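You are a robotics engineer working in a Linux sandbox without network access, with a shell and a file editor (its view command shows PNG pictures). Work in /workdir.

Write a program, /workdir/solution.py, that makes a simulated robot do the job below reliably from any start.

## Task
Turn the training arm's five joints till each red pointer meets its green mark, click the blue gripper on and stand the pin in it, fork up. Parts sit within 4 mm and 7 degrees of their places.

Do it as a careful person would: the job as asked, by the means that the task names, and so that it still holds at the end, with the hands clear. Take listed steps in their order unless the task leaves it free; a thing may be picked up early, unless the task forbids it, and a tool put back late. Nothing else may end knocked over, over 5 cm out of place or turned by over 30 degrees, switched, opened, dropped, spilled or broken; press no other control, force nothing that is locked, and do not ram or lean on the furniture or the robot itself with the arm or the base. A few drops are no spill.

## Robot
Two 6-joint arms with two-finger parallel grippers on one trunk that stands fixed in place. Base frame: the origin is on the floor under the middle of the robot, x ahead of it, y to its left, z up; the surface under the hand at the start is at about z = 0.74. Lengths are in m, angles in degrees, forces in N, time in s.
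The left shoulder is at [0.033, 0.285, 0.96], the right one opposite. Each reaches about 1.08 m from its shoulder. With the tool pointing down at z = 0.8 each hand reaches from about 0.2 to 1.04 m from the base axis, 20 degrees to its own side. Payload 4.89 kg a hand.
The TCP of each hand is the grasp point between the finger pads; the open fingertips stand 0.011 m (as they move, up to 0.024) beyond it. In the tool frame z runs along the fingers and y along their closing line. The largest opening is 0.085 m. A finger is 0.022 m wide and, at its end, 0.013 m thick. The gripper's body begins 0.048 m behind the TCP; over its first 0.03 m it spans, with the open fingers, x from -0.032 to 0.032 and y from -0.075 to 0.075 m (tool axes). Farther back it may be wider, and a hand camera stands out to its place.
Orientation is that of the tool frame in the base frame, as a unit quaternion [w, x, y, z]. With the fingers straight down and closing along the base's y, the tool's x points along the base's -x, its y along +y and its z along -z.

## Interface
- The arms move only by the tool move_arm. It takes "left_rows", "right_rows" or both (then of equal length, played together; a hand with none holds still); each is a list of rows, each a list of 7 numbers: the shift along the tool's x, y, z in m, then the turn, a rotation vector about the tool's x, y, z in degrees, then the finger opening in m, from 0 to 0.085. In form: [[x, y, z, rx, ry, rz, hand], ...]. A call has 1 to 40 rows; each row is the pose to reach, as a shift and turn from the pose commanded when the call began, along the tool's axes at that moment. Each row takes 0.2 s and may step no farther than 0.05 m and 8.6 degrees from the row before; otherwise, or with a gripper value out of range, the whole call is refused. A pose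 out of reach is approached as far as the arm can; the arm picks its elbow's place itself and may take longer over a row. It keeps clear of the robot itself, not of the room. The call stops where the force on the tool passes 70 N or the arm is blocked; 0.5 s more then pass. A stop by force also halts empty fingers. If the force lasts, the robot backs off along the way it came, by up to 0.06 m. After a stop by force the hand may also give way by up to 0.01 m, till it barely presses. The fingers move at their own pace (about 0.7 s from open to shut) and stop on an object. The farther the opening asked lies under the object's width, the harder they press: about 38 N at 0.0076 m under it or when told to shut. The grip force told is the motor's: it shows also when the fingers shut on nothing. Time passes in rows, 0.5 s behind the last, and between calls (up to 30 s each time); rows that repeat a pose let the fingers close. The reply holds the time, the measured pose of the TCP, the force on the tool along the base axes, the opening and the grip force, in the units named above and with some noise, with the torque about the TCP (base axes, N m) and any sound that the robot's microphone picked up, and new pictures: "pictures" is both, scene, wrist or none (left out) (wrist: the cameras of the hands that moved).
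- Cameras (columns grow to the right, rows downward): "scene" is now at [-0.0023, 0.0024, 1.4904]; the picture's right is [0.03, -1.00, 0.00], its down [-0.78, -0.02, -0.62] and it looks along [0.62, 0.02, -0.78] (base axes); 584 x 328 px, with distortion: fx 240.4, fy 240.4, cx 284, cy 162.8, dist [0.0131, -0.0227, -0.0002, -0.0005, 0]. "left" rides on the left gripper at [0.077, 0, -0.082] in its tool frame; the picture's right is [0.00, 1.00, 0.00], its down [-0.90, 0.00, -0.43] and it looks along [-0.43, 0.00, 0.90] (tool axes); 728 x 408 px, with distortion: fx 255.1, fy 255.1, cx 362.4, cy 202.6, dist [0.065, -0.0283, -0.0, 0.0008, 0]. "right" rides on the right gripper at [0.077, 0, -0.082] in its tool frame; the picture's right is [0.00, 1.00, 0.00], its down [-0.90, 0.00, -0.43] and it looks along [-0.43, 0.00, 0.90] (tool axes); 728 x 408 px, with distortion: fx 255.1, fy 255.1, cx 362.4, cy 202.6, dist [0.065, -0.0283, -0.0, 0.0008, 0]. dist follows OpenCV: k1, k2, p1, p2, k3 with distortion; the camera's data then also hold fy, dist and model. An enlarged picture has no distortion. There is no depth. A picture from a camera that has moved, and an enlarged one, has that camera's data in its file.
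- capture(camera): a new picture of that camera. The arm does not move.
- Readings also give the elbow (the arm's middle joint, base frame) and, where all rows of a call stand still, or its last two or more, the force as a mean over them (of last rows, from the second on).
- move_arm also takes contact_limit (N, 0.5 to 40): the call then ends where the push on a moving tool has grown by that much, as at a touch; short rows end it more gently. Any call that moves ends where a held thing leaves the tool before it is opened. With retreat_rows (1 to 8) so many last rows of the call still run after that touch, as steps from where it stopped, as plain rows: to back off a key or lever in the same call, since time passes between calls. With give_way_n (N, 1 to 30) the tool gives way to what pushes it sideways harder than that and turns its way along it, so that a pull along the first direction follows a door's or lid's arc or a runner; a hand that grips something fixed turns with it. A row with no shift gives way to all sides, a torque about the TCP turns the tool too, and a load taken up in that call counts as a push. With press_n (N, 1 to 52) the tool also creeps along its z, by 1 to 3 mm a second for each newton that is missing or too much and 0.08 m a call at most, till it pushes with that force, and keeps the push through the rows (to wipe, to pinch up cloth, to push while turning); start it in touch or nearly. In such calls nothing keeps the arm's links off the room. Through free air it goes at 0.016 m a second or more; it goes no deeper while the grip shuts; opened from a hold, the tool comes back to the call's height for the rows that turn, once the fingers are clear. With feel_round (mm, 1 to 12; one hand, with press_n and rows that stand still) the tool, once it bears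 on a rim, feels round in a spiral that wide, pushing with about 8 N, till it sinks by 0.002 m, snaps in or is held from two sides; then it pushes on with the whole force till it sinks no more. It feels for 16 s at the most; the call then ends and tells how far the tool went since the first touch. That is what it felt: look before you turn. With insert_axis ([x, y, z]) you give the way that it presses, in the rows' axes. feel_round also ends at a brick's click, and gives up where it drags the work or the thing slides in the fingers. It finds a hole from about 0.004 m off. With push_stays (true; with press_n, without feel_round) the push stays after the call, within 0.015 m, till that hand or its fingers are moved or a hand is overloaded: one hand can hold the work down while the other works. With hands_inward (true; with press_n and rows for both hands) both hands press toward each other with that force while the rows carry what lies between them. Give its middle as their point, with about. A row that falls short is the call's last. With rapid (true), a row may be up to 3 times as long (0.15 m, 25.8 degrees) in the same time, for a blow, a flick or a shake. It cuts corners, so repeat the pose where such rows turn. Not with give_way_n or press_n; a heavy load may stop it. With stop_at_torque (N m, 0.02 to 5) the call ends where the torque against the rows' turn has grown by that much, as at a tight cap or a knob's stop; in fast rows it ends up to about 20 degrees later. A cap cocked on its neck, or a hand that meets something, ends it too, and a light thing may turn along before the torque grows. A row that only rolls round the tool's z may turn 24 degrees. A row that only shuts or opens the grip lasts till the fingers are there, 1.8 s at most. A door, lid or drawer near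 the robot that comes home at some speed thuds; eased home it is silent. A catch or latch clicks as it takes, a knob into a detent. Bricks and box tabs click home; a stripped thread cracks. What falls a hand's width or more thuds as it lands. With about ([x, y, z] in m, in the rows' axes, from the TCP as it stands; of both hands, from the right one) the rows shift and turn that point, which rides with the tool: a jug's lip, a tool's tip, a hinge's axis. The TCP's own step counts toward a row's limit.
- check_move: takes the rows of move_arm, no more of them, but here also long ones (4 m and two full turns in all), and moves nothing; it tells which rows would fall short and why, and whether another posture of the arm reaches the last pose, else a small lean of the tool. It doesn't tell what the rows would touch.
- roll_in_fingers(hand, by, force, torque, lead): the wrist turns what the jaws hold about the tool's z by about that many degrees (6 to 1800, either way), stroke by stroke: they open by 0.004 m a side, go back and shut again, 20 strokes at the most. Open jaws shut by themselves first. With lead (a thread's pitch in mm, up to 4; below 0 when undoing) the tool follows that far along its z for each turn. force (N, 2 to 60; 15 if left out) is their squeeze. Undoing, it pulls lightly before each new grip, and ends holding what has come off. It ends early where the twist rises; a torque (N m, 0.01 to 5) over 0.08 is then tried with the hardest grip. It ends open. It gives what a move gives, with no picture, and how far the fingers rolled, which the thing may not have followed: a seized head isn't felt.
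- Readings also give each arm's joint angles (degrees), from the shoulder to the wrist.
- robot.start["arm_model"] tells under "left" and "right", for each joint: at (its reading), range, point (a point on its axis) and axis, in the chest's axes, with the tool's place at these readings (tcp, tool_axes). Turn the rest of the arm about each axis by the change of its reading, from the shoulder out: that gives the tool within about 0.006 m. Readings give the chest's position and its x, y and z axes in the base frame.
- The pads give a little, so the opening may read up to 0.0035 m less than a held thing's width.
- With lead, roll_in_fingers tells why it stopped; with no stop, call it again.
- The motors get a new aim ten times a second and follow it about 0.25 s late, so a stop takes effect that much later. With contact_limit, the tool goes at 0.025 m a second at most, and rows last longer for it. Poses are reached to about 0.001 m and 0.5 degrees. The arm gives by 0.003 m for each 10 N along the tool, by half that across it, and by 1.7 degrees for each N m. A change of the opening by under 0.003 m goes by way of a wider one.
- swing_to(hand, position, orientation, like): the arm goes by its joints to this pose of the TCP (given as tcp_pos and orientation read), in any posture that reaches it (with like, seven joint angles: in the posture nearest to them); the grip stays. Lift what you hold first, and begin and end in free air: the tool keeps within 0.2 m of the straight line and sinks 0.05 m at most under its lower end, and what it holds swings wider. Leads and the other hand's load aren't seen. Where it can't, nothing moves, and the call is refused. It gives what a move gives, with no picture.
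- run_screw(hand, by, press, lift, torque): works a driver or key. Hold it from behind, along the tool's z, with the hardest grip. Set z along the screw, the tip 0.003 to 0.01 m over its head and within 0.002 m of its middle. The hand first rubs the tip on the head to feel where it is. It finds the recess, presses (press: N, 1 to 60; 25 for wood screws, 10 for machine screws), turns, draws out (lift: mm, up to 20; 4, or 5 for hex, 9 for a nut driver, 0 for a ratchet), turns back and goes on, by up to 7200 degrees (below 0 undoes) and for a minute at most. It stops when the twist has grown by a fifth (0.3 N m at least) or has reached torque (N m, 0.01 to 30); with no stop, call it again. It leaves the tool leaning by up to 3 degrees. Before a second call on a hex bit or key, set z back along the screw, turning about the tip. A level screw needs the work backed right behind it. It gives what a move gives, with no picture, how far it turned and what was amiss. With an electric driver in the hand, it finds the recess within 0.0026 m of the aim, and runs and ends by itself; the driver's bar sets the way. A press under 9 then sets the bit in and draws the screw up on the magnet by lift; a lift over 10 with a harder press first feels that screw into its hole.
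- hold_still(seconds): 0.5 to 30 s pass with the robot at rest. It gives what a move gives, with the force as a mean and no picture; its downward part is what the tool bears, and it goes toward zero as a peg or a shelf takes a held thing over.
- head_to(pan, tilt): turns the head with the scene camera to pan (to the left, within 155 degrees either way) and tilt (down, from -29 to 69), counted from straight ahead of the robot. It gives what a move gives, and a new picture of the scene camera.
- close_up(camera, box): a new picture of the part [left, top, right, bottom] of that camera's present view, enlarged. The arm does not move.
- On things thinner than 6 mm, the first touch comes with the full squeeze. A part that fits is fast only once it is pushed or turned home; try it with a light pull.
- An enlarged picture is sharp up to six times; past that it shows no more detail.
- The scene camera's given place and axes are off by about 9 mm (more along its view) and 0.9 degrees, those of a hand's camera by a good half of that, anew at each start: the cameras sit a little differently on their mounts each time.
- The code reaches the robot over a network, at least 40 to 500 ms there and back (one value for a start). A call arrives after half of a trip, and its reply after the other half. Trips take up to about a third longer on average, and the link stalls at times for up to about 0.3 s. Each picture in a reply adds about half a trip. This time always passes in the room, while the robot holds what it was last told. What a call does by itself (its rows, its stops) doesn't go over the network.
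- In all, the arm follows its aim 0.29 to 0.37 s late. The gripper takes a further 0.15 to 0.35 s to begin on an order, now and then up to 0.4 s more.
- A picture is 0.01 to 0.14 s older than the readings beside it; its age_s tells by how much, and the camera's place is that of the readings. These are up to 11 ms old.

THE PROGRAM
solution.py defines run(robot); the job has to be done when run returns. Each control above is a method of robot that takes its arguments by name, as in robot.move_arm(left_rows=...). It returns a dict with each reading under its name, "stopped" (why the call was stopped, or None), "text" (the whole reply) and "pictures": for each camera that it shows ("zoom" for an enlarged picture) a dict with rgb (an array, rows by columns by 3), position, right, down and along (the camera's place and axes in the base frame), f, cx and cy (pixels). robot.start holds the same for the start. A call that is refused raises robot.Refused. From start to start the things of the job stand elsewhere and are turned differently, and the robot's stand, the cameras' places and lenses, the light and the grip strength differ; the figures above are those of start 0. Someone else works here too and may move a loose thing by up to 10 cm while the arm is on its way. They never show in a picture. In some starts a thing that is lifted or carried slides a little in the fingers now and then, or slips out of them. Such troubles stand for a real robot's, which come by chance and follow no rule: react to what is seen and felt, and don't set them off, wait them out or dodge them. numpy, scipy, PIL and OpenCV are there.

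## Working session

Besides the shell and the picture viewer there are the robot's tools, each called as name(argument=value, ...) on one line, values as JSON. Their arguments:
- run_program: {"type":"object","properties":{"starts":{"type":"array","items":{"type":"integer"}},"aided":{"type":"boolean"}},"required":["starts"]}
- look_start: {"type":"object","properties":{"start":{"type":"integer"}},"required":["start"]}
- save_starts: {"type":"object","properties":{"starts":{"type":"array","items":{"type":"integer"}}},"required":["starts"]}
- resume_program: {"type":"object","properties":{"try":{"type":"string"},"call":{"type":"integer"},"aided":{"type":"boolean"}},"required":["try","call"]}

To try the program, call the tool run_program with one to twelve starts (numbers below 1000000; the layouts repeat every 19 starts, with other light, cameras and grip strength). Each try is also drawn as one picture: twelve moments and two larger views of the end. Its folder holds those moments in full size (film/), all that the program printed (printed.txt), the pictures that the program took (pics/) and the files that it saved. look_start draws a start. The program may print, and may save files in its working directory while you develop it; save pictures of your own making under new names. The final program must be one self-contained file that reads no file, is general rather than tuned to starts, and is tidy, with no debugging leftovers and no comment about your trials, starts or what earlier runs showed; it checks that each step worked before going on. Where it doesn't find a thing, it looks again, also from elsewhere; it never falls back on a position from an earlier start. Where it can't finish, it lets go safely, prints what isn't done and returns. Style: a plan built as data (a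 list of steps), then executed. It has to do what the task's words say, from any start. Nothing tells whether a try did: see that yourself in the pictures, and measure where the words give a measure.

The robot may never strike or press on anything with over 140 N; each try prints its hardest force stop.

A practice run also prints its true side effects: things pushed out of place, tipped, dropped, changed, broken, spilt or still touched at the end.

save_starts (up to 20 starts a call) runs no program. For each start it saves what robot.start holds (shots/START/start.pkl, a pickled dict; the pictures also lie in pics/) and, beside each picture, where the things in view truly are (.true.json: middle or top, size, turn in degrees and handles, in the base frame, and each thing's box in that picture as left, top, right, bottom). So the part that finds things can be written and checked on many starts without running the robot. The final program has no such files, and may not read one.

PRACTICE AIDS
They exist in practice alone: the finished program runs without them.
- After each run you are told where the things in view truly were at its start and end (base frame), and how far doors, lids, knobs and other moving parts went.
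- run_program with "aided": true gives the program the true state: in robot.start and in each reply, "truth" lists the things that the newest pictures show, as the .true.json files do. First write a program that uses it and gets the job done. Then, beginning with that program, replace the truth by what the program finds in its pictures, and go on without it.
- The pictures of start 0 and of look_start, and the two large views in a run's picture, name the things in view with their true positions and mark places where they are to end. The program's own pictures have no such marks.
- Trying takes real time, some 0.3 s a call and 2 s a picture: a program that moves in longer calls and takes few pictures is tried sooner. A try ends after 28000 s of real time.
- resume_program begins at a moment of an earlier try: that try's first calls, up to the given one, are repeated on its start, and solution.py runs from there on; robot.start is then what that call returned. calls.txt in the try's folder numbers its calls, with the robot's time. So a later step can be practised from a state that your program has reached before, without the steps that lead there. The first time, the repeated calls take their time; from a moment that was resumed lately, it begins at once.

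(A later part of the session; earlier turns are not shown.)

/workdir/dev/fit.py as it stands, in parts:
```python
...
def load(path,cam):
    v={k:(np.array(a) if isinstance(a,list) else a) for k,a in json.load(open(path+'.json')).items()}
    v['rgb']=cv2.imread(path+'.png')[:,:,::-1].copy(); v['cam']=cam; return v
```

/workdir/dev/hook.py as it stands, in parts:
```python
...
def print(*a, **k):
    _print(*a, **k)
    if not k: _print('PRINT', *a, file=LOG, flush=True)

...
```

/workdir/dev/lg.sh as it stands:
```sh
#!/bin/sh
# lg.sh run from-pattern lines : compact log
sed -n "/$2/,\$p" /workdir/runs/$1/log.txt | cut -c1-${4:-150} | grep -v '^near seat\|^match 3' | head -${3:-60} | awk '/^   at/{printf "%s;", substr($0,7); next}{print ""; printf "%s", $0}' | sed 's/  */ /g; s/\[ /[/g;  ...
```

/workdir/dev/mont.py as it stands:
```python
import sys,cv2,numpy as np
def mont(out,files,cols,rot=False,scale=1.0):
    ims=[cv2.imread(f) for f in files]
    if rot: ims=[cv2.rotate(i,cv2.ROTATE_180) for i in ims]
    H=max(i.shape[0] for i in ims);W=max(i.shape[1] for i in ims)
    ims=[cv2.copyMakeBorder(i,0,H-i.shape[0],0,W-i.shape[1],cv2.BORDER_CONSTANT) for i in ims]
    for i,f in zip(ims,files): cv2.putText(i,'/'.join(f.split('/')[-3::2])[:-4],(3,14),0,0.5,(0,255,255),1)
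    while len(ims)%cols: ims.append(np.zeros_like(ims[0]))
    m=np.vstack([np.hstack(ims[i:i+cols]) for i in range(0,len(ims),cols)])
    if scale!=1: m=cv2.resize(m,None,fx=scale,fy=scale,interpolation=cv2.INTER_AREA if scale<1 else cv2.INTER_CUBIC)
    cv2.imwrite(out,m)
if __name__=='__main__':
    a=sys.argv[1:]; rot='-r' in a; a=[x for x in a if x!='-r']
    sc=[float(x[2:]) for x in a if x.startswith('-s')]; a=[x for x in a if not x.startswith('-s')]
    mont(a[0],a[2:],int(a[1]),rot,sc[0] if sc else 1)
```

```bash
cd /workdir; dev/lg.sh 022_start14 'DROP blue' 150 170 | grep -v '^match' | tail -60
```

```text
angles [0.29 -0.04 0.15 -0.09 0.32] offset 0.8 support [0.74 0.6 0.64 0.81 0.72 0.88] 1 24 25
== 25 click the blue gripper on t 557.8 cpu 79 call 310
FOUND blue gripper [506. -141.4 757.4] axis [0. 0. 1.] true [0.506, -0.141, 0.759] t 569.1
again [505.7 -140.4 757.4] axis [0. 0. 1.]
grip right tilt 15 w 0.042 0.0422 F [0.1 0.2 -0.2] [10. 26. 124. 152. 75. -84.]
DROP blue gripper 8 of 30 at [-158.33 -127.47 128.96]
 heard ['heard: thud']
 RECOVER 0
== 26 read the joints t 619.2 cpu 98 call 337
angles [0.34 -0.07 0.2 -0.09 0.3] offset 1.0 support [0.61 0.68 0.52 0.69 0.62 0.76] 1 30 31
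== 27 click the blue gripper on t 626.9 cpu 100 call 343
FOUND blue gripper [471.3 -236.9 751.] axis [-0.55 -0.83 0.] true [0.471, -0.236, 0.752] t 664.4
calibrated left [604.78 -10.11 738.68 0. 0. 0.3] [0.06 0. 0.5 -0.46 0.24] [-1.39 -1.26 12.65 0.81 0.29 -0.09]
again [470.6 -237. 752.] axis [-0.55 -0.84 0.]
grip left tilt 45 w 0.042 0.0418 F [0.5 -0.5 -0.2] [60. 69. 42. 87. 129. -54.]
sight held [0.76 -0.31 2.13 0.08 1.03 -0.02] support 0.88 w 0.0418 37
 seat [0.4 0.11 0.05][-0. -0.1 15.] F [-0.4 0.7 -0.6];
sight held [-0.16 -0.12 0.02 0.02 -0. -0.01] support 0.91 w 0.0418 38
 seat [0.35 0.33 -0.][0.5 -0. 12.1] F [0.3 0.2 -0.5];
sight held [0.21 -0.07 0.03 0.01 0. -0.01] support 0.91 w 0.0418 39
 seat [0.59 0.17 0.05][0.6 0.4 11.8] F [0.4 -1.8 -1.4];[0.6 -0.4 10.3] F [0.3 0. -0.4];[-0.4 -0.4 9.3] F [0.3 -0.3 0.];[-0.9 -0.1 8.5] F [1.7 -0.6 -0.1];[-0.8 -0.4 7.7] F [-0.7 -0.2 0.1];[-0.6 -0.7 7.3] F [3.1 0.8 2.3];[-0.5 -0.8 7.2] F [0.8 0.5 1.5];[-0.5 -1. 5.7] F [0.5 1.3 -0.9];[-0.5 -1.1 5.5] F [0.2 0.1 -0.5];[-0.1 -2. 4.] F [-1.3 -0.3 -0.4];[-0.1 -2. 4.] F [-0.4 -0.3 -1.4];[-0.2 -1.6 2.6] F [-1.4 0.7 -1.3];[-0.1 -1.7 1.9] F [0.3 -0.1 -0.2];[-0.2 -1.7 0.8] F [0.4 -0.1 0.7];[-0.1 -1.7 0.8] F [-0.5 -1. 0.3];
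 heard ['heard: snap'][-0.2 -1.5 0.2] F [-0.8 0.5 0.2] snap;
== 28 read the joints t 816.8 cpu 145 call 442
angles [0.36 -0.12 0.56 -0.17 0.41] offset 1.4 support [0.73 0.61 0.54 0.84 0.68 0.62] 1 40 41
== 29 stand the pin in the gripper t 821.9 cpu 148 call 448
FOUND pin [631.6 194.4 776.7] axis [0. 0. 1.] true [0.631, 0.195, 0.778] t 833.8
again [631.2 194.1 776.7] axis [0. 0. 1.]
grip right tilt 0 w 0.018 0.0175 F [0.9 0.2 1.5] [38. 59. 53. 111. 90. 36.]
DROP pin 10 of 14 at [-50.24 43.75 263.04]
 heard ['heard: thud']
 RECOVER 0
== 30 read the joints t 884.5 cpu 161 call 476
angles [0.35 -0.1 0.42 -0.07 0.87] offset 1.2 support [0.81 0.59 0.56 0.82 0.69 0.63] 1 46 47
== 31 stand the pin in the gripper t 890.8 cpu 165 call 482
FOUND pin [563.1 72.3 750.2] axis [-0.1 0.99 -0.1] true [0.563, 0.073, 0.754] t 1276.4
again [562.5 72.5 753.8] axis [-0.11 0.98 -0.18]
again [562.5 72.5 753.7] axis [-0.11 0.98 -0.18]
grip left tilt 40 w 0.018 0.017 F [0.6 0.1 -1.9] [5. 36. 122. 168. 51. -75.]
DROP pin 14 of 32 at [-38.4 91.38 150.69]
 heard ['heard: thud']
 RECOVER 0
== 32 read the joints t 1366.7 cpu 533 call 578
angles [0.31 -0.07 0.58 -0.2 0.33] offset 1.3 support [0.71 0.51 0.51 0.82 0.62 0.66] 1 91 92
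== 33 stand the pin in the gripper t 1375.9 cpu 537 call 584
FOUND pin [549.3 50.6 772.7] axis [0. 0. 1.] true [0.392, 0.043, 0.749] t 1508.8
PRINT While trying to stand the pin in the gripper: the pin is no longer where it was.
 RECOVER 0
== 34 read the joints t 1556.9 cpu 660 call 626
PRINT While trying to read the joints: there is no free place to look at the training arm from.
 RECOVER 0
== 35 read the joints t 1566.4 cpu 665 call 629
PRINT While trying to read the joints: there is no free place to look at the training arm from.
 RECOVER 1
== 36 read the joints t 1574.2 cpu 670 call 631
PRINT While trying to read the joints: there is no free place to look at the training arm from.
 RECOVER 2
== 37 read the joints t 1581.7 cpu 674 call 633
PRINT While trying to read the joints: there is no free place to look at the training arm from.
 RECOVER 3
PRINT Not done: read the joints; stand the pin in the gripper.
```

View /workdir/runs/022_start14/film.png

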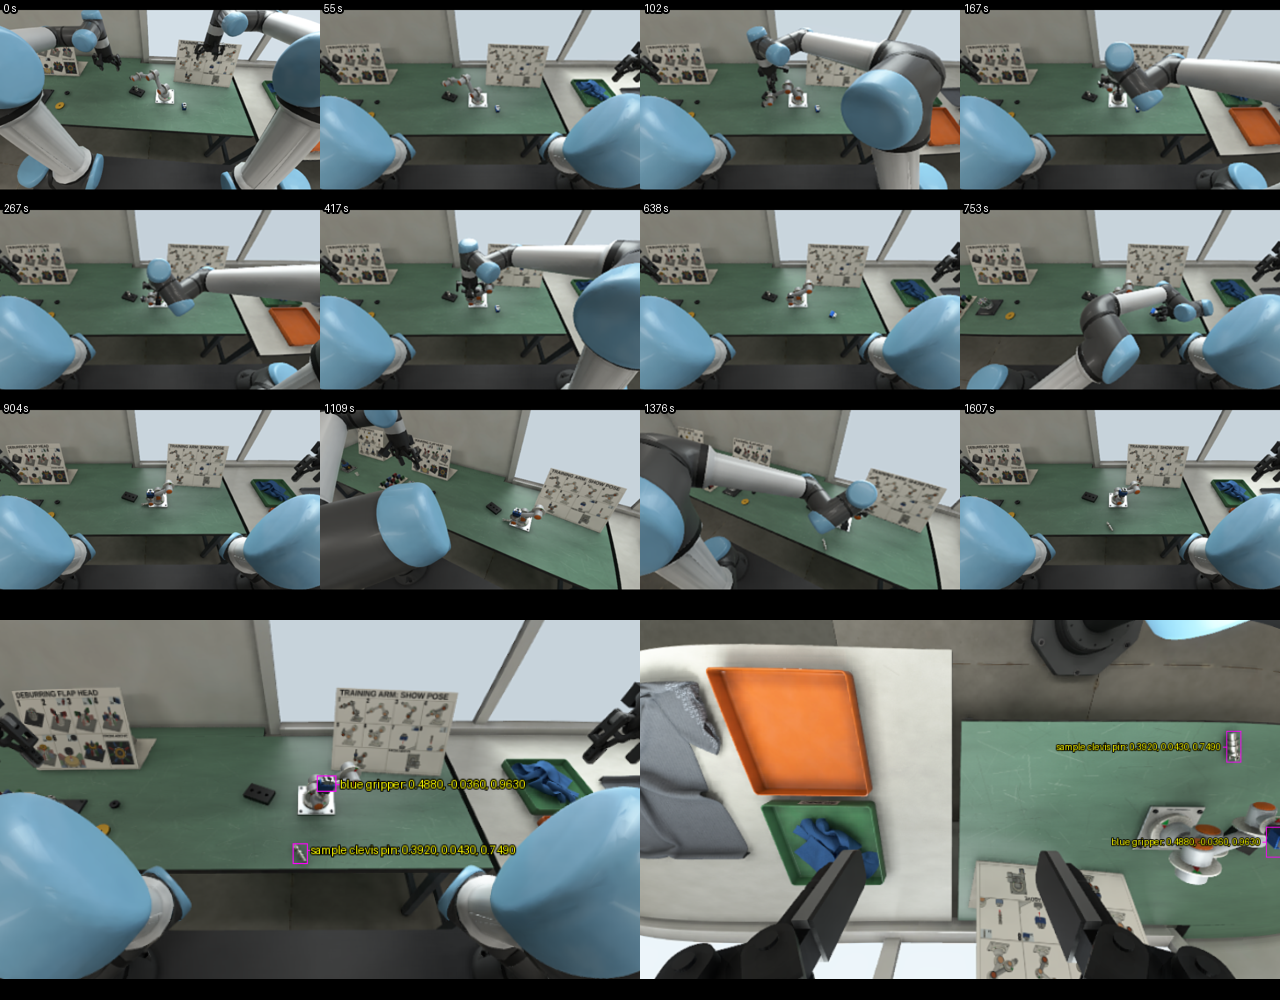

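```bash
cd /workdir; sed -n '/== 33/,/== 35/p' runs/022_start14/log.txt | cut -c1-160; sed -n '610,634p' runs/022_start14/calls.txt | cut -c1-220
```

```text
== 33 stand the pin in the gripper t 1375.9 cpu 537 call 584
match 3 15 [630.97 194.37 738.68   0.     0.    67.36] 0.96 93
match 12 15 [630.07 196.04 742.68   0.     0.   155.84] 0.09 94
match 12 15 [618.73 168.21 742.68   0.     0.   155.88] 0.10 95
match 12 15 [627.16 214.14 742.68   0.     0.    60.24] 0.12 96
match 12 60 [558.61 -61.51 738.68  -0.    -0.   -96.09] 0.14 97
match 12 60 [542.38  47.61 738.68   0.     0.   107.66] 0.37 98
match 12 60 [542.67 731.61 747.68  85.52  33.07  33.07] 0.17 99
match 12 60 [430.64  63.04 747.68  93.46 -31.75 -72.08] 0.32 100
match 12 60 [353.91  28.76 738.68   0.     0.   120.84] 0.22 101
match 12 60 [939.   753.84 747.68  89.99  -1.34  -0.04] 0.17 102
match 12 60 [410.96 589.94 747.68  36.18 107.82 109.44] 0.19 103
match 12 60 [979.34 196.61 747.68  64.89  75.89  76.16] 0.25 104
match 12 60 [ 549.28   50.6   738.68   -0.     -0.   -104.91] 0.63 105
FOUND pin [549.3  50.6 772.7] axis [0. 0. 1.] true [0.392, 0.043, 0.749] t 1508.8
match 12 1 [ 548.83   49.8   738.68   -0.     -0.   -104.64] 0.35 106
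match 12 15 [549.6   52.47 738.68   0.     0.   173.12] 0.41 107
PRINT While trying to stand the pin in the gripper: the pin is no longer where it was.
   RECOVER 0
== 34 read the joints t 1556.9 cpu 660 call 626
PRINT While trying to read the joints: there is no free place to look at the training arm from.
   RECOVER 0
== 35 read the joints t 1566.4 cpu 665 call 629
610 1524.3 s check_move
611 1526.6 s check_move
612 1533.8 s move_arm
613 1535.0 s hold_still
614 1535.3 s close_up
615 1536.6 s check_move
616 1539.8 s move_arm
617 1541.0 s hold_still
618 1541.2 s close_up
619 1543.1 s move_arm
620 1543.9 s check_move
621 1546.2 s move_arm
622 1547.5 s hold_still
623 1547.7 s close_up
624 1553.6 s hold_still
625 1555.2 s move_arm
626 1556.9 s move_arm
627 1558.5 s move_arm
628 1565.2 s hold_still
629 1566.4 s move_arm
630 1573.1 s hold_still
631 1574.2 s move_arm
632 1580.6 s hold_still
633 1581.7 s move_arm
634 1588.5 s hold_still
```

```bash
cd /workdir; sed -n '/== 31/,/== 32/p' runs/022_start14/log.txt | cut -c1-130
```

```text
== 31 stand the pin in the gripper t 890.8 cpu 165 call 482
match 3 15 [631.24 194.1  738.75   0.     0.    67.43] 0.95 48
match 12 15 [615.8  186.51 742.75   0.     0.    60.43] 0.09 49
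match 12 15 [604.1  159.5  742.75   0.     0.    61.41] 0.10 50
match 12 15 [627.1  214.06 742.75   0.     0.    60.47] 0.12 51
match 12 60 [558.57 -61.09 738.75   0.     0.   -83.35] 0.15 52
match 12 60 [624.83 250.68 747.75  87.7  -23.76 -23.76] 0.22 53
match 12 60 [625.56 664.01 747.75  19.7  -97.74 -75.66] 0.18 54
match 12 60 [562.32 116.96 747.75  95.81  24.58 -72.83] 0.15 55
match 12 60 [943.13 753.17 747.75  89.87  -5.    -2.81] 0.17 56
match 12 60 [448.74 644.72 738.75   0.     0.   -30.92] 0.22 57
match 12 60 [ 730.01 -504.27  747.75   71.61   59.01   42.23] 0.27 58
match 12 60 [1043.08  229.2   747.75   60.68  -70.27  -42.58] 0.24 59
match 3 15 [630.97 194.62 738.75   0.     0.    67.46] 0.95 60
match 12 15 [628.4  196.6  742.75   0.     0.   156.06] 0.10 61
match 12 15 [618.56 168.05 742.75   0.     0.   144.34] 0.11 62
match 12 15 [629.32 219.64 742.75   0.     0.    47.79] 0.11 63
match 12 60 [564.24  71.21 738.75   0.     0.   -73.13] 0.23 64
match 12 60 [530.62 659.15 747.75  30.01 106.9  104.59] 0.25 65
match 12 60 [880.11 694.7  747.75  69.24  69.93  70.95] 0.18 66
match 12 60 [994.54 183.18 738.75   0.     0.   -79.02] 0.20 67
match 12 60 [ 795.82 -528.99  747.75   49.42  -93.9   -94.07] 0.18 68
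match 12 60 [ 637.51 -542.39  747.75   68.82  -70.    -70.  ] 0.19 69
match 12 60 [ 492.78 -542.29  747.75   98.27   45.36   98.9 ] 0.17 70
match 12 60 [ 315.99 -424.89  738.75   -0.     -0.   -145.31] 0.25 71
match 3 15 [631.57 194.83 738.75   0.     0.    67.39] 0.96 72
match 12 15 [616.82 194.12 742.75   0.     0.    60.19] 0.09 73
match 12 15 [618.4  169.19 742.75   0.     0.   167.77] 0.08 74
match 12 15 [631.54 217.54 742.75   0.     0.    37.25] 0.12 75
match 12 60 [580.76 161.62 738.75   0.     0.    96.51] 0.26 76
match 12 60 [636.99  54.31 747.75  73.79  61.75  61.75] 0.34 77
match 12 60 [544.37 104.15 747.75  53.69  73.09 -21.17] 0.30 78
match 12 60 [997.7  199.64 738.75   0.     0.    98.05] 0.22 79
match 12 60 [881.87 695.91 747.75  69.14  69.84  70.44] 0.19 80
match 12 60 [581.39 684.83 747.75  14.78 108.76 102.09] 0.27 81
match 12 60 [986.4  179.94 747.75  61.96  78.03  75.43] 0.24 82
match 12 60 [345.51 406.62 747.75  85.53 -33.37 -34.18] 0.21 83
match 12 60 [695.2   39.31 747.75  63.95 -77.01 -77.01] 0.23 84
match 12 60 [656.91  57.57 738.75   0.     0.   -33.02] 0.23 85
match 12 60 [567.99  38.88 747.75 -69.15  75.18  83.51] 0.56 86
FOUND pin [563.1  72.3 750.2] axis [-0.1   0.99 -0.1 ] true [0.563, 0.073, 0.754] t 1276.4
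match 12 1 [567.53  34.81 753.53 -73.42  78.99  79.56] 0.50 87
match 12 15 [565.9   41.54 753.53 -71.88  80.39  79.56] 0.64 88
again [562.5  72.5 753.8] axis [-0.11  0.98 -0.18]
match 12 1 [566.23  39.83 759.82 -74.43  85.09  77.99] 0.81 89
match 12 15 [566.23  39.82 759.82 -74.43  85.1   78.  ] 0.81 90
again [562.5  72.5 753.7] axis [-0.11  0.98 -0.18]
grip left tilt 40 w 0.018 0.017 F [ 0.6  0.1 -1.9] [  5.  36. 122. 168.  51. -75.]
DROP pin 14 of 32 at [-38.4   91.38 150.69]
   heard ['heard: thud']
   RECOVER 0
== 32 read the joints t 1366.7 cpu 533 call 578
```

```bash
cd /workdir/runs/022_start14; python3 ../../dev/mont.py /tmp/m.png 3 -s0.7 ov_098.jpg ov_100.jpg ov_101.jpg ov_105.jpg ov_106.jpg ov_107.jpg; ls pics | tail -12; ls film
```

```text
655_zoom.json
655_zoom.png
656_zoom.json
656_zoom.png
661_zoom.json
661_zoom.png
671_zoom.json
671_zoom.png
675_zoom.json
675_zoom.png
680_zoom.json
680_zoom.png
00_0s.png
01_55s.png
02_102s.png
03_167s.png
04_267s.png
05_417s.png
06_638s.png
07_753s.png
08_904s.png
09_1109s.png
10_1376s.png
11_1607s.png
```

View /tmp/m.png

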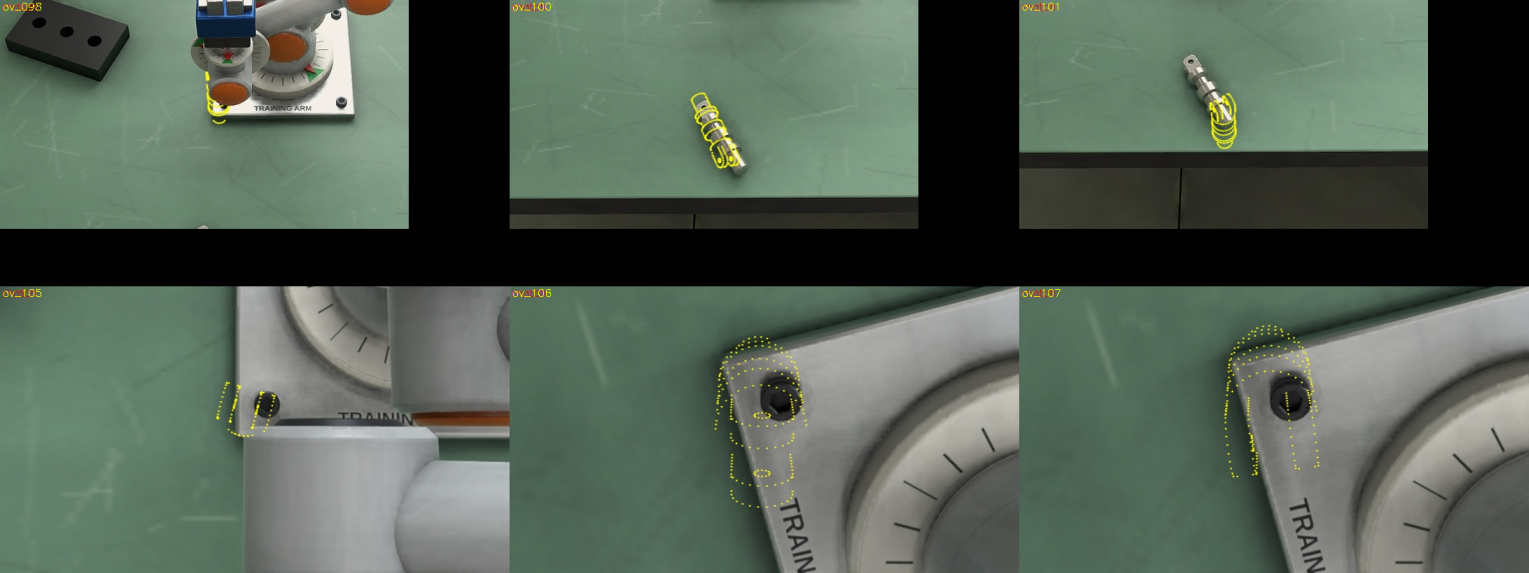

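```bash
cd /workdir; for s in 16 17 18; do echo "=========== $s"; dev/lg.sh 022_start$s 'DROP blue' 400 150 | grep -v '^match\|^sight\|^ seat\|^angles\|RECOVER\|read the joints' | cut -c1-170| head -50; done
```

```text
=========== 16

DROP blue gripper 5 of 15 at [-180.12 -40.83 107.64]
 heard ['heard: thud']
== 19 click the blue gripper on t 417.5 cpu 58 call 230
FOUND blue gripper [400.8 47.1 759.8] axis [-0.17 0.99 0.] true [0.401, 0.047, 0.761] t 458.8
again [400.8 46.9 760.6] axis [-0.16 0.99 -0.]
grip right tilt 45 w 0.025 0.0253 F [0.3 -0.2 0.7] [54. 48. 80. 94. 121. -35.]
DROP blue gripper 14 of 25 at [-125.94 112.67 302.45]
 heard ['heard: thud']
== 21 click the blue gripper on t 533.4 cpu 91 call 282
FOUND blue gripper [349.9 78.1 751.3] axis [0.99 0.16 0.] true [0.35, 0.078, 0.752] t 580.0
calibrated left [555.28 -59.77 739.98 0. 0. 0.15] [-0.11 -0.22 0.46 -0.24 0.47] [-1.09 -3.8 2.65 0.01 0.08 0.32]
again [349.9 77.8 752.7] axis [0.99 0.16 -0.01]
grip left tilt 46 w 0.042 0.0424 F [-0.9 0.2 0.8] [20. 34. 109. 100. 70. 22.]
 heard ['heard: snap'][0.5 -1.3 -0.1] F [-1.4 0.8 1.] snap;
== 23 stand the pin in the gripper t 776.2 cpu 160 call 505
FOUND pin [565.7 211.6 778.] axis [0. 0. 1.] true [0.566, 0.211, 0.778] t 787.8
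again [566.2 211.8 778.] axis [0. 0. 1.]
grip right tilt 0 w 0.018 0.0174 F [0.3 0.7 -0.3] [42. 54. 62. 116. 90. -5.]
DROP pin 5 of 15 at [5.57 174.83 152.46]
 heard ['heard: thud']
== 25 stand the pin in the gripper t 845.4 cpu 175 call 541
FOUND pin [515.4 69.1 747.1] axis [-0.91 -0.4 -0.07] true [0.515, 0.068, 0.749] t 1082.1
again [515.5 68.1 749.3] axis [-0.94 -0.35 -0.03]
PRINT While trying to stand the pin in the gripper: there is no room to grip the pin.
== 27 stand the pin in the gripper t 1463.6 cpu 550 call 1261
FOUND pin [514.9 69. 748.1] axis [-0.91 -0.41 0.] true [0.515, 0.068, 0.749] t 1715.0
again [515.2 67.9 749.4] axis [-0.94 -0.35 -0.01]
again [515.2 67.9 749.5] axis [-0.94 -0.35 -0.01]
grip left tilt 15 w 0.068 0.0676 F [-1.1 0.4 0.] [19. 31. 121. 161. 79. 130.]
 STOPPED stopped in row 3 (left hand): the force on the tool changed by as much as was asked; the commanded pose now lies on the row's line, as far 
SET ASIDE
== 28 stand the pin in the gripper t 2056.5 cpu 879 call 1931
FOUND pin [453.7 140.4 748.9] axis [0.03 1. -0.04] true [0.454, 0.14, 0.749] t 2177.4
again [453.9 140.6 748.5] axis [0.02 1. -0.01]
again [454. 140.4 748.3] axis [0.02 1. -0.02]
grip right tilt 31 w 0.018 0.0175 F [0.4 0.3 -0.8] [51. 57. 60. 91. 109. 146.]
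DROP pin 17 of 26 at [-143.73 30.78 404.48]
 heard ['heard: thud, thud, thud']
== 30 stand the pin in the gripper t 2280.6 cpu 1007 call 2000
PRINT While trying to stand the pin in the gripper: the pin is not to be seen.
== 32 stand the pin in the gripper t 2771.7 cpu 1383 call 2132
PRINT While trying to stand the pin in the gripper: the pin is not to be seen.
== 34 stand the pin in the gripper t 3398.7 cpu 1860 call 2284
PRINT While trying to stand the pin in the gripper: the pin is not to be seen.
PRINT Not done: stand the pin in the gripper.
=========== 17

DROP blue gripper 18 of 35 at [-54.08 -78.84 302.79]
 heard ['heard: thud, thud']
== 19 true the joints up t 407.5 cpu 64 call 227
grip right tilt 1 w 0.034 0.034 F [-0.5 -1.7 -1.1] [36. 8. 112. 120. 90. 36.]
 felt [-1.24 -2.45 0.89 1.66 1.] F [2.8 -2.7 -0.5]
 felt [-1.24 -2.47 0.9 1.79 1.11] F [3.7 -2.6 0.3]
 felt [-1.12 -2.54 0.87 1.43 1.34] F [5.6 -0.2 -0.5]
 felt [-1. -2.18 0.73 0.98 1.1] F [9.4 -2.9 -0.2]
== 21 true the joints up t 449.1 cpu 67 call 256
grip right tilt 1 w 0.034 0.034 F [0.6 -0.7 -0.9] [36. 8. 112. 120. 90. 35.]
 felt [0.06 -0.12 0.16 -0.05 0.05] F [1.1 -2.1 -2.1]
== 23 click the blue gripper on t 481.6 cpu 71 call 279
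calibrated left [504.76 -59.28 739.94 0. 0. 0.25] [-0.32 -0.77 0.34 0.54 -0.27] [0.13 0.38 3.36 -0.48 0.45 0.19]
PRINT While trying to click the blue gripper on: the blue gripper is not to be seen.
== 25 click the blue gripper on t 1929.8 cpu 699 call 4047
PRINT While trying to click the blue gripper on: the right hand was stopped on its way.
== 27 click the blue gripper on t 2007.7 cpu 733 call 4127
PRINT While trying to click the blue gripper on: the right hand was stopped on its way.
== 29 click the blue gripper on t 2746.7 cpu 1019 call 6102
PRINT While trying to click the blue gripper on: the right hand was stopped on its way.
PRINT Not done: click the blue gripper on; stand the pin in the gripper.
=========== 18

DROP blue gripper 10 of 26 at [-16.15 -174.47 130.43]
 heard ['heard: thud']
== 19 click the blue gripper on t 413.2 cpu 69 call 237
FOUND blue gripper [591.5 -278.8 759.4] axis [-0.84 0.55 0.] true [0.592, -0.279, 0.761] t 581.5
again [591. -278.6 760.4] axis [-0.84 0.54 -0.01]
grip right tilt 0 w 0.0248 0.0248 F [-0.1 -1.5 -0.1] [0. 30. 115. 145. 90. 33.]
DROP blue gripper 26 of 35 at [-128.99 -15.02 389.22]
 heard ['heard: thud']
== 21 true the joints up t 651.4 cpu 186 call 348
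grip right tilt 1 w 0.034 0.0337 F [1.4 -0.7 -1.3] [29. 8. 112. 120. 91. 29.]
 felt [0.25 1.03 -0.22 -0.47 -0.5] F [-0.6 -0.1 -1.2]
 felt [0.26 0.77 -0.16 -0.72 0.07] F [-2.5 1.9 -0.3]
 felt [0.26 0.64 -0.16 -0.6 0.06] F [0.1 1. 1.]
 felt [0.26 0.6 -0.25 -0.35 -0.5] F [-0.5 -0.2 -0.3]
== 23 click the blue gripper on t 681.7 cpu 188 call 370
FOUND blue gripper [360.6 119.8 757.3] axis [0. 0. 1.] true [0.36, 0.12, 0.759] t 691.0
again [360.2 119.6 757.3] axis [0. 0. 1.]
grip right tilt 15 w 0.025 0.0251 F [1.1 0.4 1.6] [53. 39. 95. 126. 102. 126.]
 STOPPED stopped in row 9 (right hand): the held thing left the tool; the commanded pose is now the measured one [-0.5 -0.4 -0.4]
PRINT While trying to click the blue gripper on: the right hand was stopped on its way.
== 25 click the blue gripper on t 746.1 cpu 204 call 406
calibrated left [554.84 -109.42 739.91 0. 0. -0.01] [-0.22 -0.26 0.15 -0.16 -0.03] [1.28 -3.29 -3.2 0.09 -0.09 0.19]
FOUND blue gripper [346.3 194.7 750.9] axis [-0.9 -0.43 0.] true [0.346, 0.194, 0.752] t 810.8
again [345.5 194.3 751.7] axis [-0.9 -0.43 -0.]
grip right tilt 30 w 0.042 0.0421 F [-0.1 -0.6 -1.] [60. 42. 108. 176. 106. 30.]
 heard ['heard: snap'][-0.4 -0. 1.2] F [0.6 0.6 0.6] snap;
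== 27 stand the pin in the gripper t 973.3 cpu 276 call 684
FOUND pin [508.5 163.3 776.7] axis [0. 0. 1.] true [0.508, 0.163, 0.778] t 984.2
again [508.3 163.4 776.7] axis [0. 0. 1.]
grip right tilt 0 w 0.018 0.0175 F [-0.8 0.1 0.1] [42. 45. 80. 125. 90. 45.]
DROP pin 3 of 14 at [-54.11 235.63 108.72]
 heard ['heard: thud']
== 29 stand the pin in the gripper t 1038.7 cpu 292 call 721
FOUND pin [335. -22.6 748.9] axis [-0.79 0.61 0.] true [0.336, -0.023, 0.749] t 1605.8
again [335.1 -22.5 748.3] axis [-0.79 0.62 -0.02]
grip right tilt 16 w 0.018 0.0167 F [-0.1 0. 0.7] [50. 26. 125. 152. 106. 88.]
DROP pin 13 of 25 at [-174.92 39.55 193.65]
 heard ['heard: thud']
== 31 stand the pin in the gripper t 1688.8 cpu 770 call 900
FOUND pin [343.6 -92.9 747.7] axis [-0.08 -1. 0.] true [0.344, -0.092, 0.749] t 1785.3
again [343.5 -92.7 748.5] axis [-0.06 -1. -0.01]
PRINT While trying to stand the pin in the gripper: there is no room to grip the pin.
== 33 stand the pin in the gripper t 1850.5 cpu 868 call 995
FOUND pin [343.6 -92.8 747.7] axis [-0.08 -1. 0.] true [0.344, -0.092, 0.749] t 1953.0
again [343.5 -92.7 748.4] axis [-0.06 -1. -0.02]
 STOPPED stopped in row 15 (right hand): the force on the tool changed by as much as was asked; the commanded pose now lies on the row's line, as fa
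PRINT While trying to stand the pin in the gripper: the fingers touched something on their way in.
 heard ['heard: pop, thud']
PRINT The blue gripper does not sit in its place.
```

```bash
cd /workdir; sed -n '/== 33/,/== 36/p' runs/022_start18/log.txt | grep -v '^match 3' | cut -c1-200 | tail -22; echo; sed -n '/== 25/,/== 28/p' runs/022_start17/log.txt | grep -v '^match' | cut -c1-200; grep -v check_move runs/022_start17/calls.txt | sed -n '/^40[0-9][0-9] /,/^41[3-9][0-9] /p' | tail -22
```

```text
match 12 60 [888.07 583.65 747.67 -57.86 -85.71 -87.12] 0.17 150
match 12 60 [920.9   99.84 747.67  67.44  72.08  72.08] 0.24 151
match 12 60 [ 705.5  -485.03  747.67   81.59   43.79   40.77] 0.17 152
match 12 60 [798.82 -97.39 747.67  68.12 -71.06 -71.06] 0.28 153
match 12 60 [414.61 565.75 738.67   0.     0.    53.68] 0.22 154
match 12 60 [ 718.23 -379.82  738.67   -0.     -0.   -119.01] 0.32 155
match 12 60 [346.37 -58.91 747.67  89.41 -10.44   3.05] 0.75 156
FOUND pin [343.6 -92.8 747.7] axis [-0.08 -1.    0.  ] true [0.344, -0.092, 0.749] t 1953.0
match 12 1 [344.31 -58.45 747.67  89.61  -8.61   4.05] 0.61 157
match 12 15 [344.31 -58.45 747.67  89.58  -9.03   4.47] 0.61 158
again [343.5 -92.7 748.4] axis [-0.06 -1.   -0.02]
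   STOPPED stopped in row 15 (right hand): the force on the tool changed by as much as was asked; the commanded pose now lies on the row's line, as far along as  [-0.5  0.7  0.2]
PRINT While trying to stand the pin in the gripper: the fingers touched something on their way in.
   RECOVER 1
== 34 read the joints t 2003.9 cpu 964 call 1040
   heard ['heard: pop, thud']
PRINT The blue gripper does not sit in its place.
angles [-5.32 -0.13  2.04  2.71  0.11] offset 19.0 support [0.88 0.82 0.8  0.86 0.76 0.87] 3 159 160
== 35 turn the turret to its mark t 2035.4 cpu 975 call 1057
grip right tilt 9 w 0.024 0.0231 F [-0.6  1.7  2.6] [ 26.  14. 109. 118.  98. -58.]
   felt [-0.13 -0.27  1.95  2.71  0.11] F [-0.1 -0.3  0. ]
== 36 read the joints t 2067.4 cpu 976 call 1073

== 25 click the blue gripper on t 1929.8 cpu 699 call 4047
PRINT While trying to click the blue gripper on: the right hand was stopped on its way.
   RECOVER 1
== 26 read the joints t 2000.6 cpu 731 call 4122
angles [-0.24 -0.83  0.43  0.26 -0.01] offset 0.9 support [0.88 0.83 0.72 0.87 0.78 0.89] 1 66 67
== 27 click the blue gripper on t 2007.7 cpu 733 call 4127
PRINT While trying to click the blue gripper on: the right hand was stopped on its way.
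   RECOVER 2
== 28 read the joints t 2734.4 cpu 1014 call 6097
4050 1940.5 s head_to
4051 1940.8 s close_up
4052 1941.1 s close_up
4053 1942.5 s close_up
4054 1944.4 s close_up
4055 1946.3 s close_up
4056 1948.0 s close_up
4112 1970.2 s move_arm
4113 1971.3 s hold_still
4114 1971.5 s close_up
4116 1982.2 s move_arm
4117 1983.3 s hold_still
4118 1983.5 s close_up
4120 1996.0 s move_arm
4121 1998.2 s hold_still
4122 2000.6 s move_arm
4124 2006.5 s move_arm
4125 2007.7 s hold_still
4126 2007.9 s close_up
4127 2008.1 s close_up
4129 2016.4 s move_arm
4130 2017.6 s head_to
```

View /workdir/runs/022_start18/film.png

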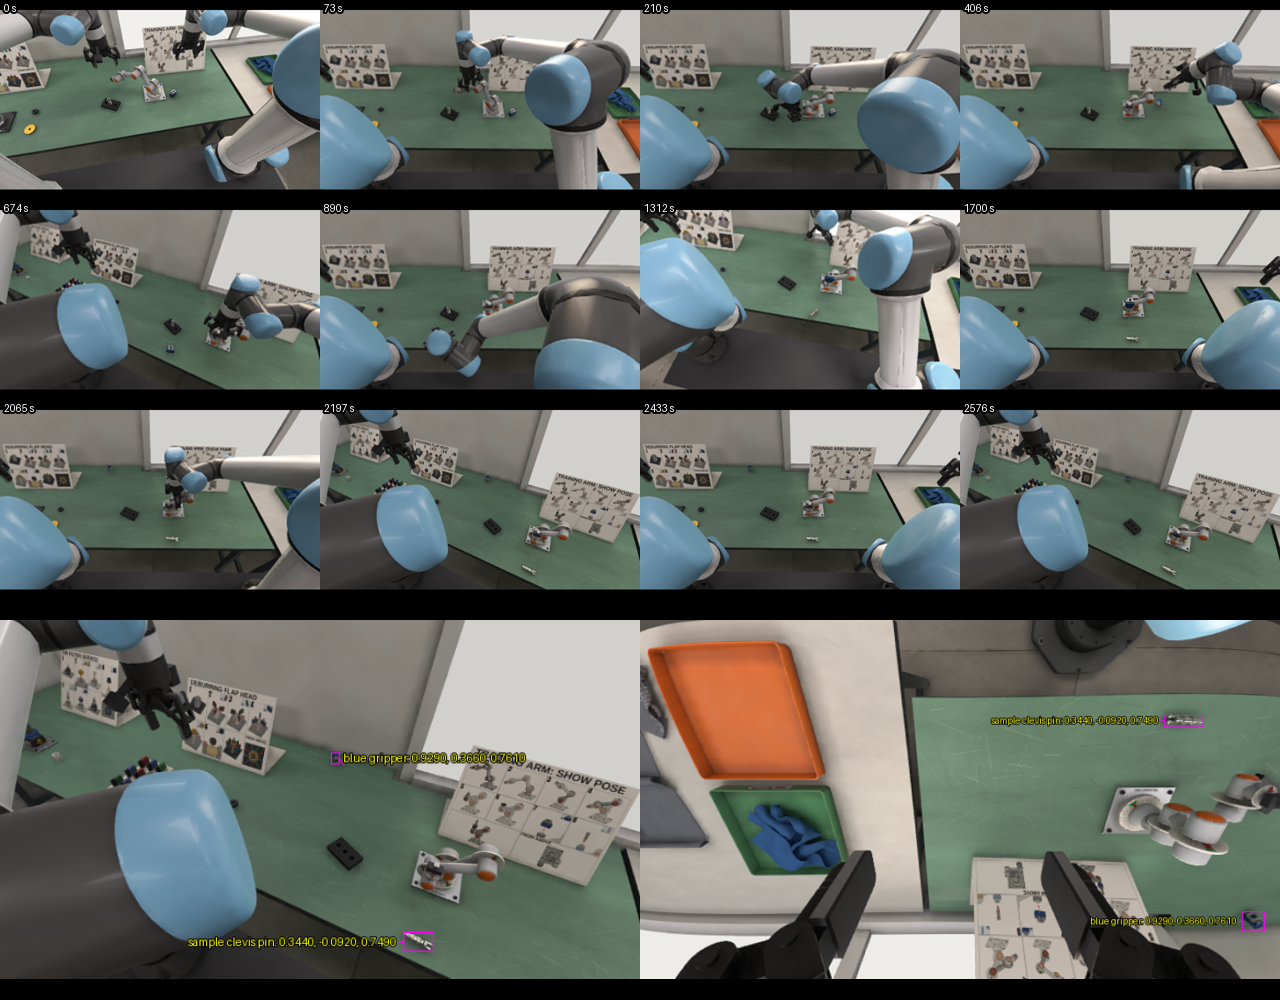

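```bash
cd /workdir; cat dev/lib.py | head -40; cat dev/dry.py; cat dev/drydrop.py; sed -n '1030,1050p' runs/022_start18/calls.txt | tr '\n' ';'
```

```text
import glob,json,pickle,sys
exec(''.join(open(f).read() for f in sorted(glob.glob('/workdir/src/*.py'))))
def load(path):
    p=json.load(open(path.replace('.png','.json'))); p['rgb']=cv2.imread(path)[...,::-1].copy(); return p
def asview(rgb,f,c,given,mount=np.zeros(6)):
    return View(dict(rgb=rgb,f=f,cx=c[0]+.5,cy=c[1]+.5,position=given[:3,3],right=given[:3,0],down=given[:3,1],along=given[:3,2]),mount)
def draw(view,solids,step=0.002,col=(0,255,255),im=None,k=1,all_edges=False):
    if im is None: im=cv2.resize(view.rgb[...,::-1],None,fx=k,fy=k,interpolation=cv2.INTER_CUBIC)
    if all_edges: solids=[s._replace(edges=['side','top','foot']) for s in solids]
    e=view.edges(solids,step)
    for p in e.pixel: cv2.circle(im,tuple(int(round(v*16)) for v in (p+.5)*k-.5),10,col,-1,cv2.LINE_AA,4)
    return im
def sheet(out,ims,cols,scale=1.0):
    H=max(i.shape[0] for i in ims);W=max(i.shape[1] for i in ims)
    ims=[cv2.copyMakeBorder(i,0,H-i.shape[0],0,W-i.shape[1],cv2.BORDER_CONSTANT) for i in ims]
    while len(ims)%cols: ims.append(np.zeros_like(ims[0]))
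    m=np.vstack([np.hstack(ims[i:i+cols]) for i in range(0,len(ims),cols)])
    if scale!=1: m=cv2.resize(m,None,fx=scale,fy=scale,interpolation=cv2.INTER_AREA)
    cv2.imwrite(out,m)
def truth(start):
    out={}
    for c in('left','right','scene'):
        for k in json.load(open(f'/workdir/shots/{start%19}/pics/000_{c}.true.json'))['things']: out[k['name']]=k
    return out
class Fake:
    class Refused(Exception): pass
    def __init__(s,n): s.start=pickle.load(open(f'/workdir/shots/{n%19}/start.pkl','rb'))
BASES={0:(.655,-.01),9:(.655,-.01),1:(.555,-.06),13:(.555,-.06),16:(.555,-.06),2:(.605,-.11),3:(.555,-.11),12:(.555,-.11),18:(.555,-.11),4:(.805,-.16),8:(.805,-.16),5:(.455,-.11),6:(.455,-.11),7:(.505,-.06),11:(.505,-.06),17:(.505,-.06),10:(.505,-.11),14:(.605,-.01),15:(.555,-.16)}
def fakejob(n):
    j=Job(Fake(n)); j.base=shift((*BASES[n],0.7393)); t=truth(n)
    L=t.get('leaflet') or truth(4)['leaflet']
    P=shift((*L['centre'][:2],0.74))@turn(Z,L['yaw']+90)
    j.walls=moved(P,[(-0.097,y,z) for y in np.arange(-.21,.21,.008) for z in np.arange(0,.3,.015)])
    return j,t
np.set_printoptions(precision=3,suppress=True,linewidth=200)
"""Dry run of the planner: no robot, perfect sight."""
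exec(open('dev/lib.py').read())
import time
OUT=[]
def follow(h,poses,**k):
    for a,b in zip([h.aim]+list(poses),poses):
        d,an=apart(a,b); assert d<0.05 and an<8.6,(d,an)
    for p in list(poses[::5])+[poses[-1]]:
        q=h.solve(p,h.joints); assert q is not None; h.joints=q
    h.aim=h.pose=poses[-1]; h.rowcount=getattr(h,'rowcount',0)+len(poses); return True
Hand.allowed=lambda *a:True
Hand.follow=follow; Hand.pause=lambda h,*a:None; Hand.view=lambda h,*a:None; Head.view=Hand.view; Head.face=lambda *a:None
def setf(h,o): h.opening=o; h.width=o if o>0 else h.expect
Hand.set_fingers=setf
_ci=Job.close_in
def ci(j,tool,w):
    j.hand.expect=w; OUT.append(f"{j.hand.name[0]}{tilt_of(tool):.0f}/{w*1000:.0f}"); return _ci(j,tool,w)
Job.close_in=ci
Job.felt_angles=lambda j,l,h,g:g
Job.fit_arm=lambda j,c,*a,**k:(j.base,j.angles,c.mount)
Job.confirm_angles=Job.sits=Job.shows=lambda *a:True
Job.look_at_load=lambda *a:True
Job.look_again=lambda j,part,pose,v:pose
def insert(j):
    h=j.hand; part=h.load[0]; seat=j.bring(j.seats(part),part.depth+0.02); h.follow(line(h.aim,h.carrying(seat))); OUT.append('>%.0f|'%tilt_of(h.aim))
    j.let_go(); j.mounted.append(part); j.unread=5
Job.insert=insert
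_sb=Job.stand_before
def sb(j,*a):
    r=_sb(j,*a)
    if not r: OUT.append('NOVIEW%s'%(a[1:],))
    return r
Job.stand_before=sb
print=lambda *a,_p=print,**k:_p(*a,**k) if k else OUT.append(a[0])
def dry(n,gp=None,pp=None,joints=True,mounted=()):
    j,t=fakejob(n); OUT.clear(); t0=time.time()
    P={GRIPPER.name:gp if gp is not None else shift((*t['blue gripper']['centre'][:2],0.7393))@turn(Z,t['blue gripper']['yaw']),
       PIN.name:pp if pp is not None else shift((*t['sample clevis pin']['centre'][:2],0.7433))@turn(Z,t['sample clevis pin']['yaw'])}
    def find(part):
        j.park(); j.loose['block']=placed(BLOCK,shift((*t['sample clevis pin']['centre'][:2],0.7393))@turn(Z,t['sample clevis pin']['yaw']-24))
        if part is GRIPPER: j.loose[PIN.name]=placed(PIN.solids,P[PIN.name])
        j.loose[part.name]=placed(part.solids,P[part.name])
        return P[part.name]
    j.find=find
    lg=j.let_go
    def let_go():
        if j.hand.load:
            P[j.hand.load[0].name]=q=shift(0.002*Z)@j.hand.pose@j.hand.load[1]
            if q[2,3]<0.8: OUT.append('ASIDE%s%.0f'%(q[:2,3].round(2),q[2,2]))
        lg()
    j.let_go=let_go
    j.clear_view(); j.use(j.hands[0]); j.park()
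    if not joints: j.angles=MARKS.copy(); j.mounted=list(mounted)
    left=execute([s for s in PLAN[3:] if joints or s.check],j)
    return not left,' '.join(OUT)+f' rows {sum(getattr(h,"rowcount",0) for h in j.hands)} {time.time()-t0:.0f}s'
if __name__=='__main__':
    for n in map(int,sys.argv[1:]): print(n,*dry(n),flush=True)
import sys
src=open('dev/dry.py').read().split("if __name__")[0]
exec(src)
MOST_SETBACKS=1
def drop(seed):
    rng=np.random.default_rng(seed); n=seed%19; part=(PIN,GRIPPER)[seed//19%2]
    j,t=fakejob(n); j.angles=MARKS.copy()
    a=np.array(t['sample clevis pin' if part is PIN else 'blue gripper']['centre'][:2]); b=j.flange()[:2,3]
    cloud=np.vstack([surface(j.arm()),surface(placed(BLOCK,shift((*t['sample clevis pin']['centre'][:2],0.7393))@turn(Z,t['sample clevis pin']['yaw']-24)))])
    while True:
        p=a+(b-a)*rng.uniform(0,1)+rng.normal(0,0.04,2)
        k=1 if part is PIN else rng.integers(1,4)
        pose=shift((*p,0.7393))@turn(Z,rng.uniform(0,360))@part.rests[k]
        if part is PIN: pose=pose@turn(Z,rng.uniform(0,180))
        s=surface(placed(part.solids,pose))
        if norm(s[:,None]-cloud[cloud[:,2]<0.8],axis=2).min()>0.004: break
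    r=dry(n,joints=False,**(dict(pp=pose,mounted=[GRIPPER]) if part is PIN else dict(gp=pose)))
    print(seed,n,part.name,k,(pose[:2,3]-j.base[:2,3]).round(2),'axis',pose[:3,2].round(1),r[0],r[1][:420],flush=True)
for s in sys.argv[1:]: drop(int(s))
1030 1970.9 s move_arm;1031 1972.6 s check_move;1032 1978.5 s move_arm;1033 1979.7 s hold_still;1034 1979.8 s close_up;1035 1992.6 s move_arm;1036 1993.8 s hold_still;1037 1997.9 s move_arm;1038 2000.0 s hold_still;1039 2001.5 s move_arm;1040 2003.9 s move_arm;1041 2005.3 s move_arm;1042 2006.2 s check_move;1043 2014.9 s move_arm;1044 2020.3 s move_arm;1045 2021.4 s hold_still;1046 2021.6 s close_up;1047 2021.8 s close_up;1048 2023.3 s check_move;1049 2025.2 s move_arm;1050 2026.4 s hold_still;
```

```bash
cd /workdir; python3 -c "
import pickle,numpy as np
s=pickle.load(open('shots/0/start.pkl','rb'))
m=s['arm_model']['right']
for k,v in m.items(): print(k, v)
print(s['text'][:1500])
"
```

```text
at [0.62, 17.92, 0.0, 79.32, 97.24, 90.01, 0.6]
range [[-170.0, 170.0], [-95.0, 112.0], [0.0, 0.0], [2.0, 164.0], [-66.0, 273.0], [-170.0, 170.0], [-175.0, 175.0]]
point [[0.06, -0.42, 0.0], [0.0585, -0.282, 0.0], [0.0585, -0.282, 0.0], [0.1907, -0.4116, 0.4044], [0.5796, -0.4074, 0.355], [0.5782, -0.2804, 0.355], [0.6782, -0.2793, 0.255]]
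axis [[0.0, 0.0, 1.0], [-0.0109, 0.9999, 0.0], [0.0, 0.0, 0.0], [-0.0109, 0.9999, 0.0], [0.0109, -0.9999, 0.0], [-0.9999, -0.0109, 0.0], [0.0, -0.0001, -1.0]]
slides [False, False, False, False, False, False, False]
tcp [0.6782, -0.2793, 0.1129]
tool_axes [[-1.0, -0.0004, 0.0], [-0.0004, 1.0, -0.0001], [0.0, -0.0001, -1.0]]
t: 0.0
left_tcp_pos: [0.5276, 0.1891, 1.0511]
left_orientation: [0.0, 0.0, 1.0, 0.0]
left_contact_force: [-0.7, 0.0, -0.5]
left_moment: [0.02, -0.02, 0.0]
left_width: 0.0851
left_grip_force: 0.1
left_joint angles: [11.4, 3.1, 0.0, 100.4, 103.5, 90.0, 11.4]
left_elbow: [0.0786, 0.4084, 1.3873]
right_tcp_pos: [0.6783, -0.279, 1.0728]
right_orientation: [0.0, 0.0, 1.0, 0.0]
right_contact_force: [0.4, 0.1, 0.5]
right_moment: [0.01, 0.01, 0.02]
right_width: 0.0851
right_grip_force: 0.0
right_joint angles: [0.6, 17.9, 0.0, 79.3, 97.2, 90.0, 0.6]
right_elbow: [0.1914, -0.4131, 1.3652]
chest position: [0.0001, -0.0002, 0.9601]
chest axes: [[1.0, 0.0004, 0.0], [-0.0004, 1.0, 0.0], [0.0, 0.0, 1.0]]
head pan, tilt: [1.7, 51.3]
```

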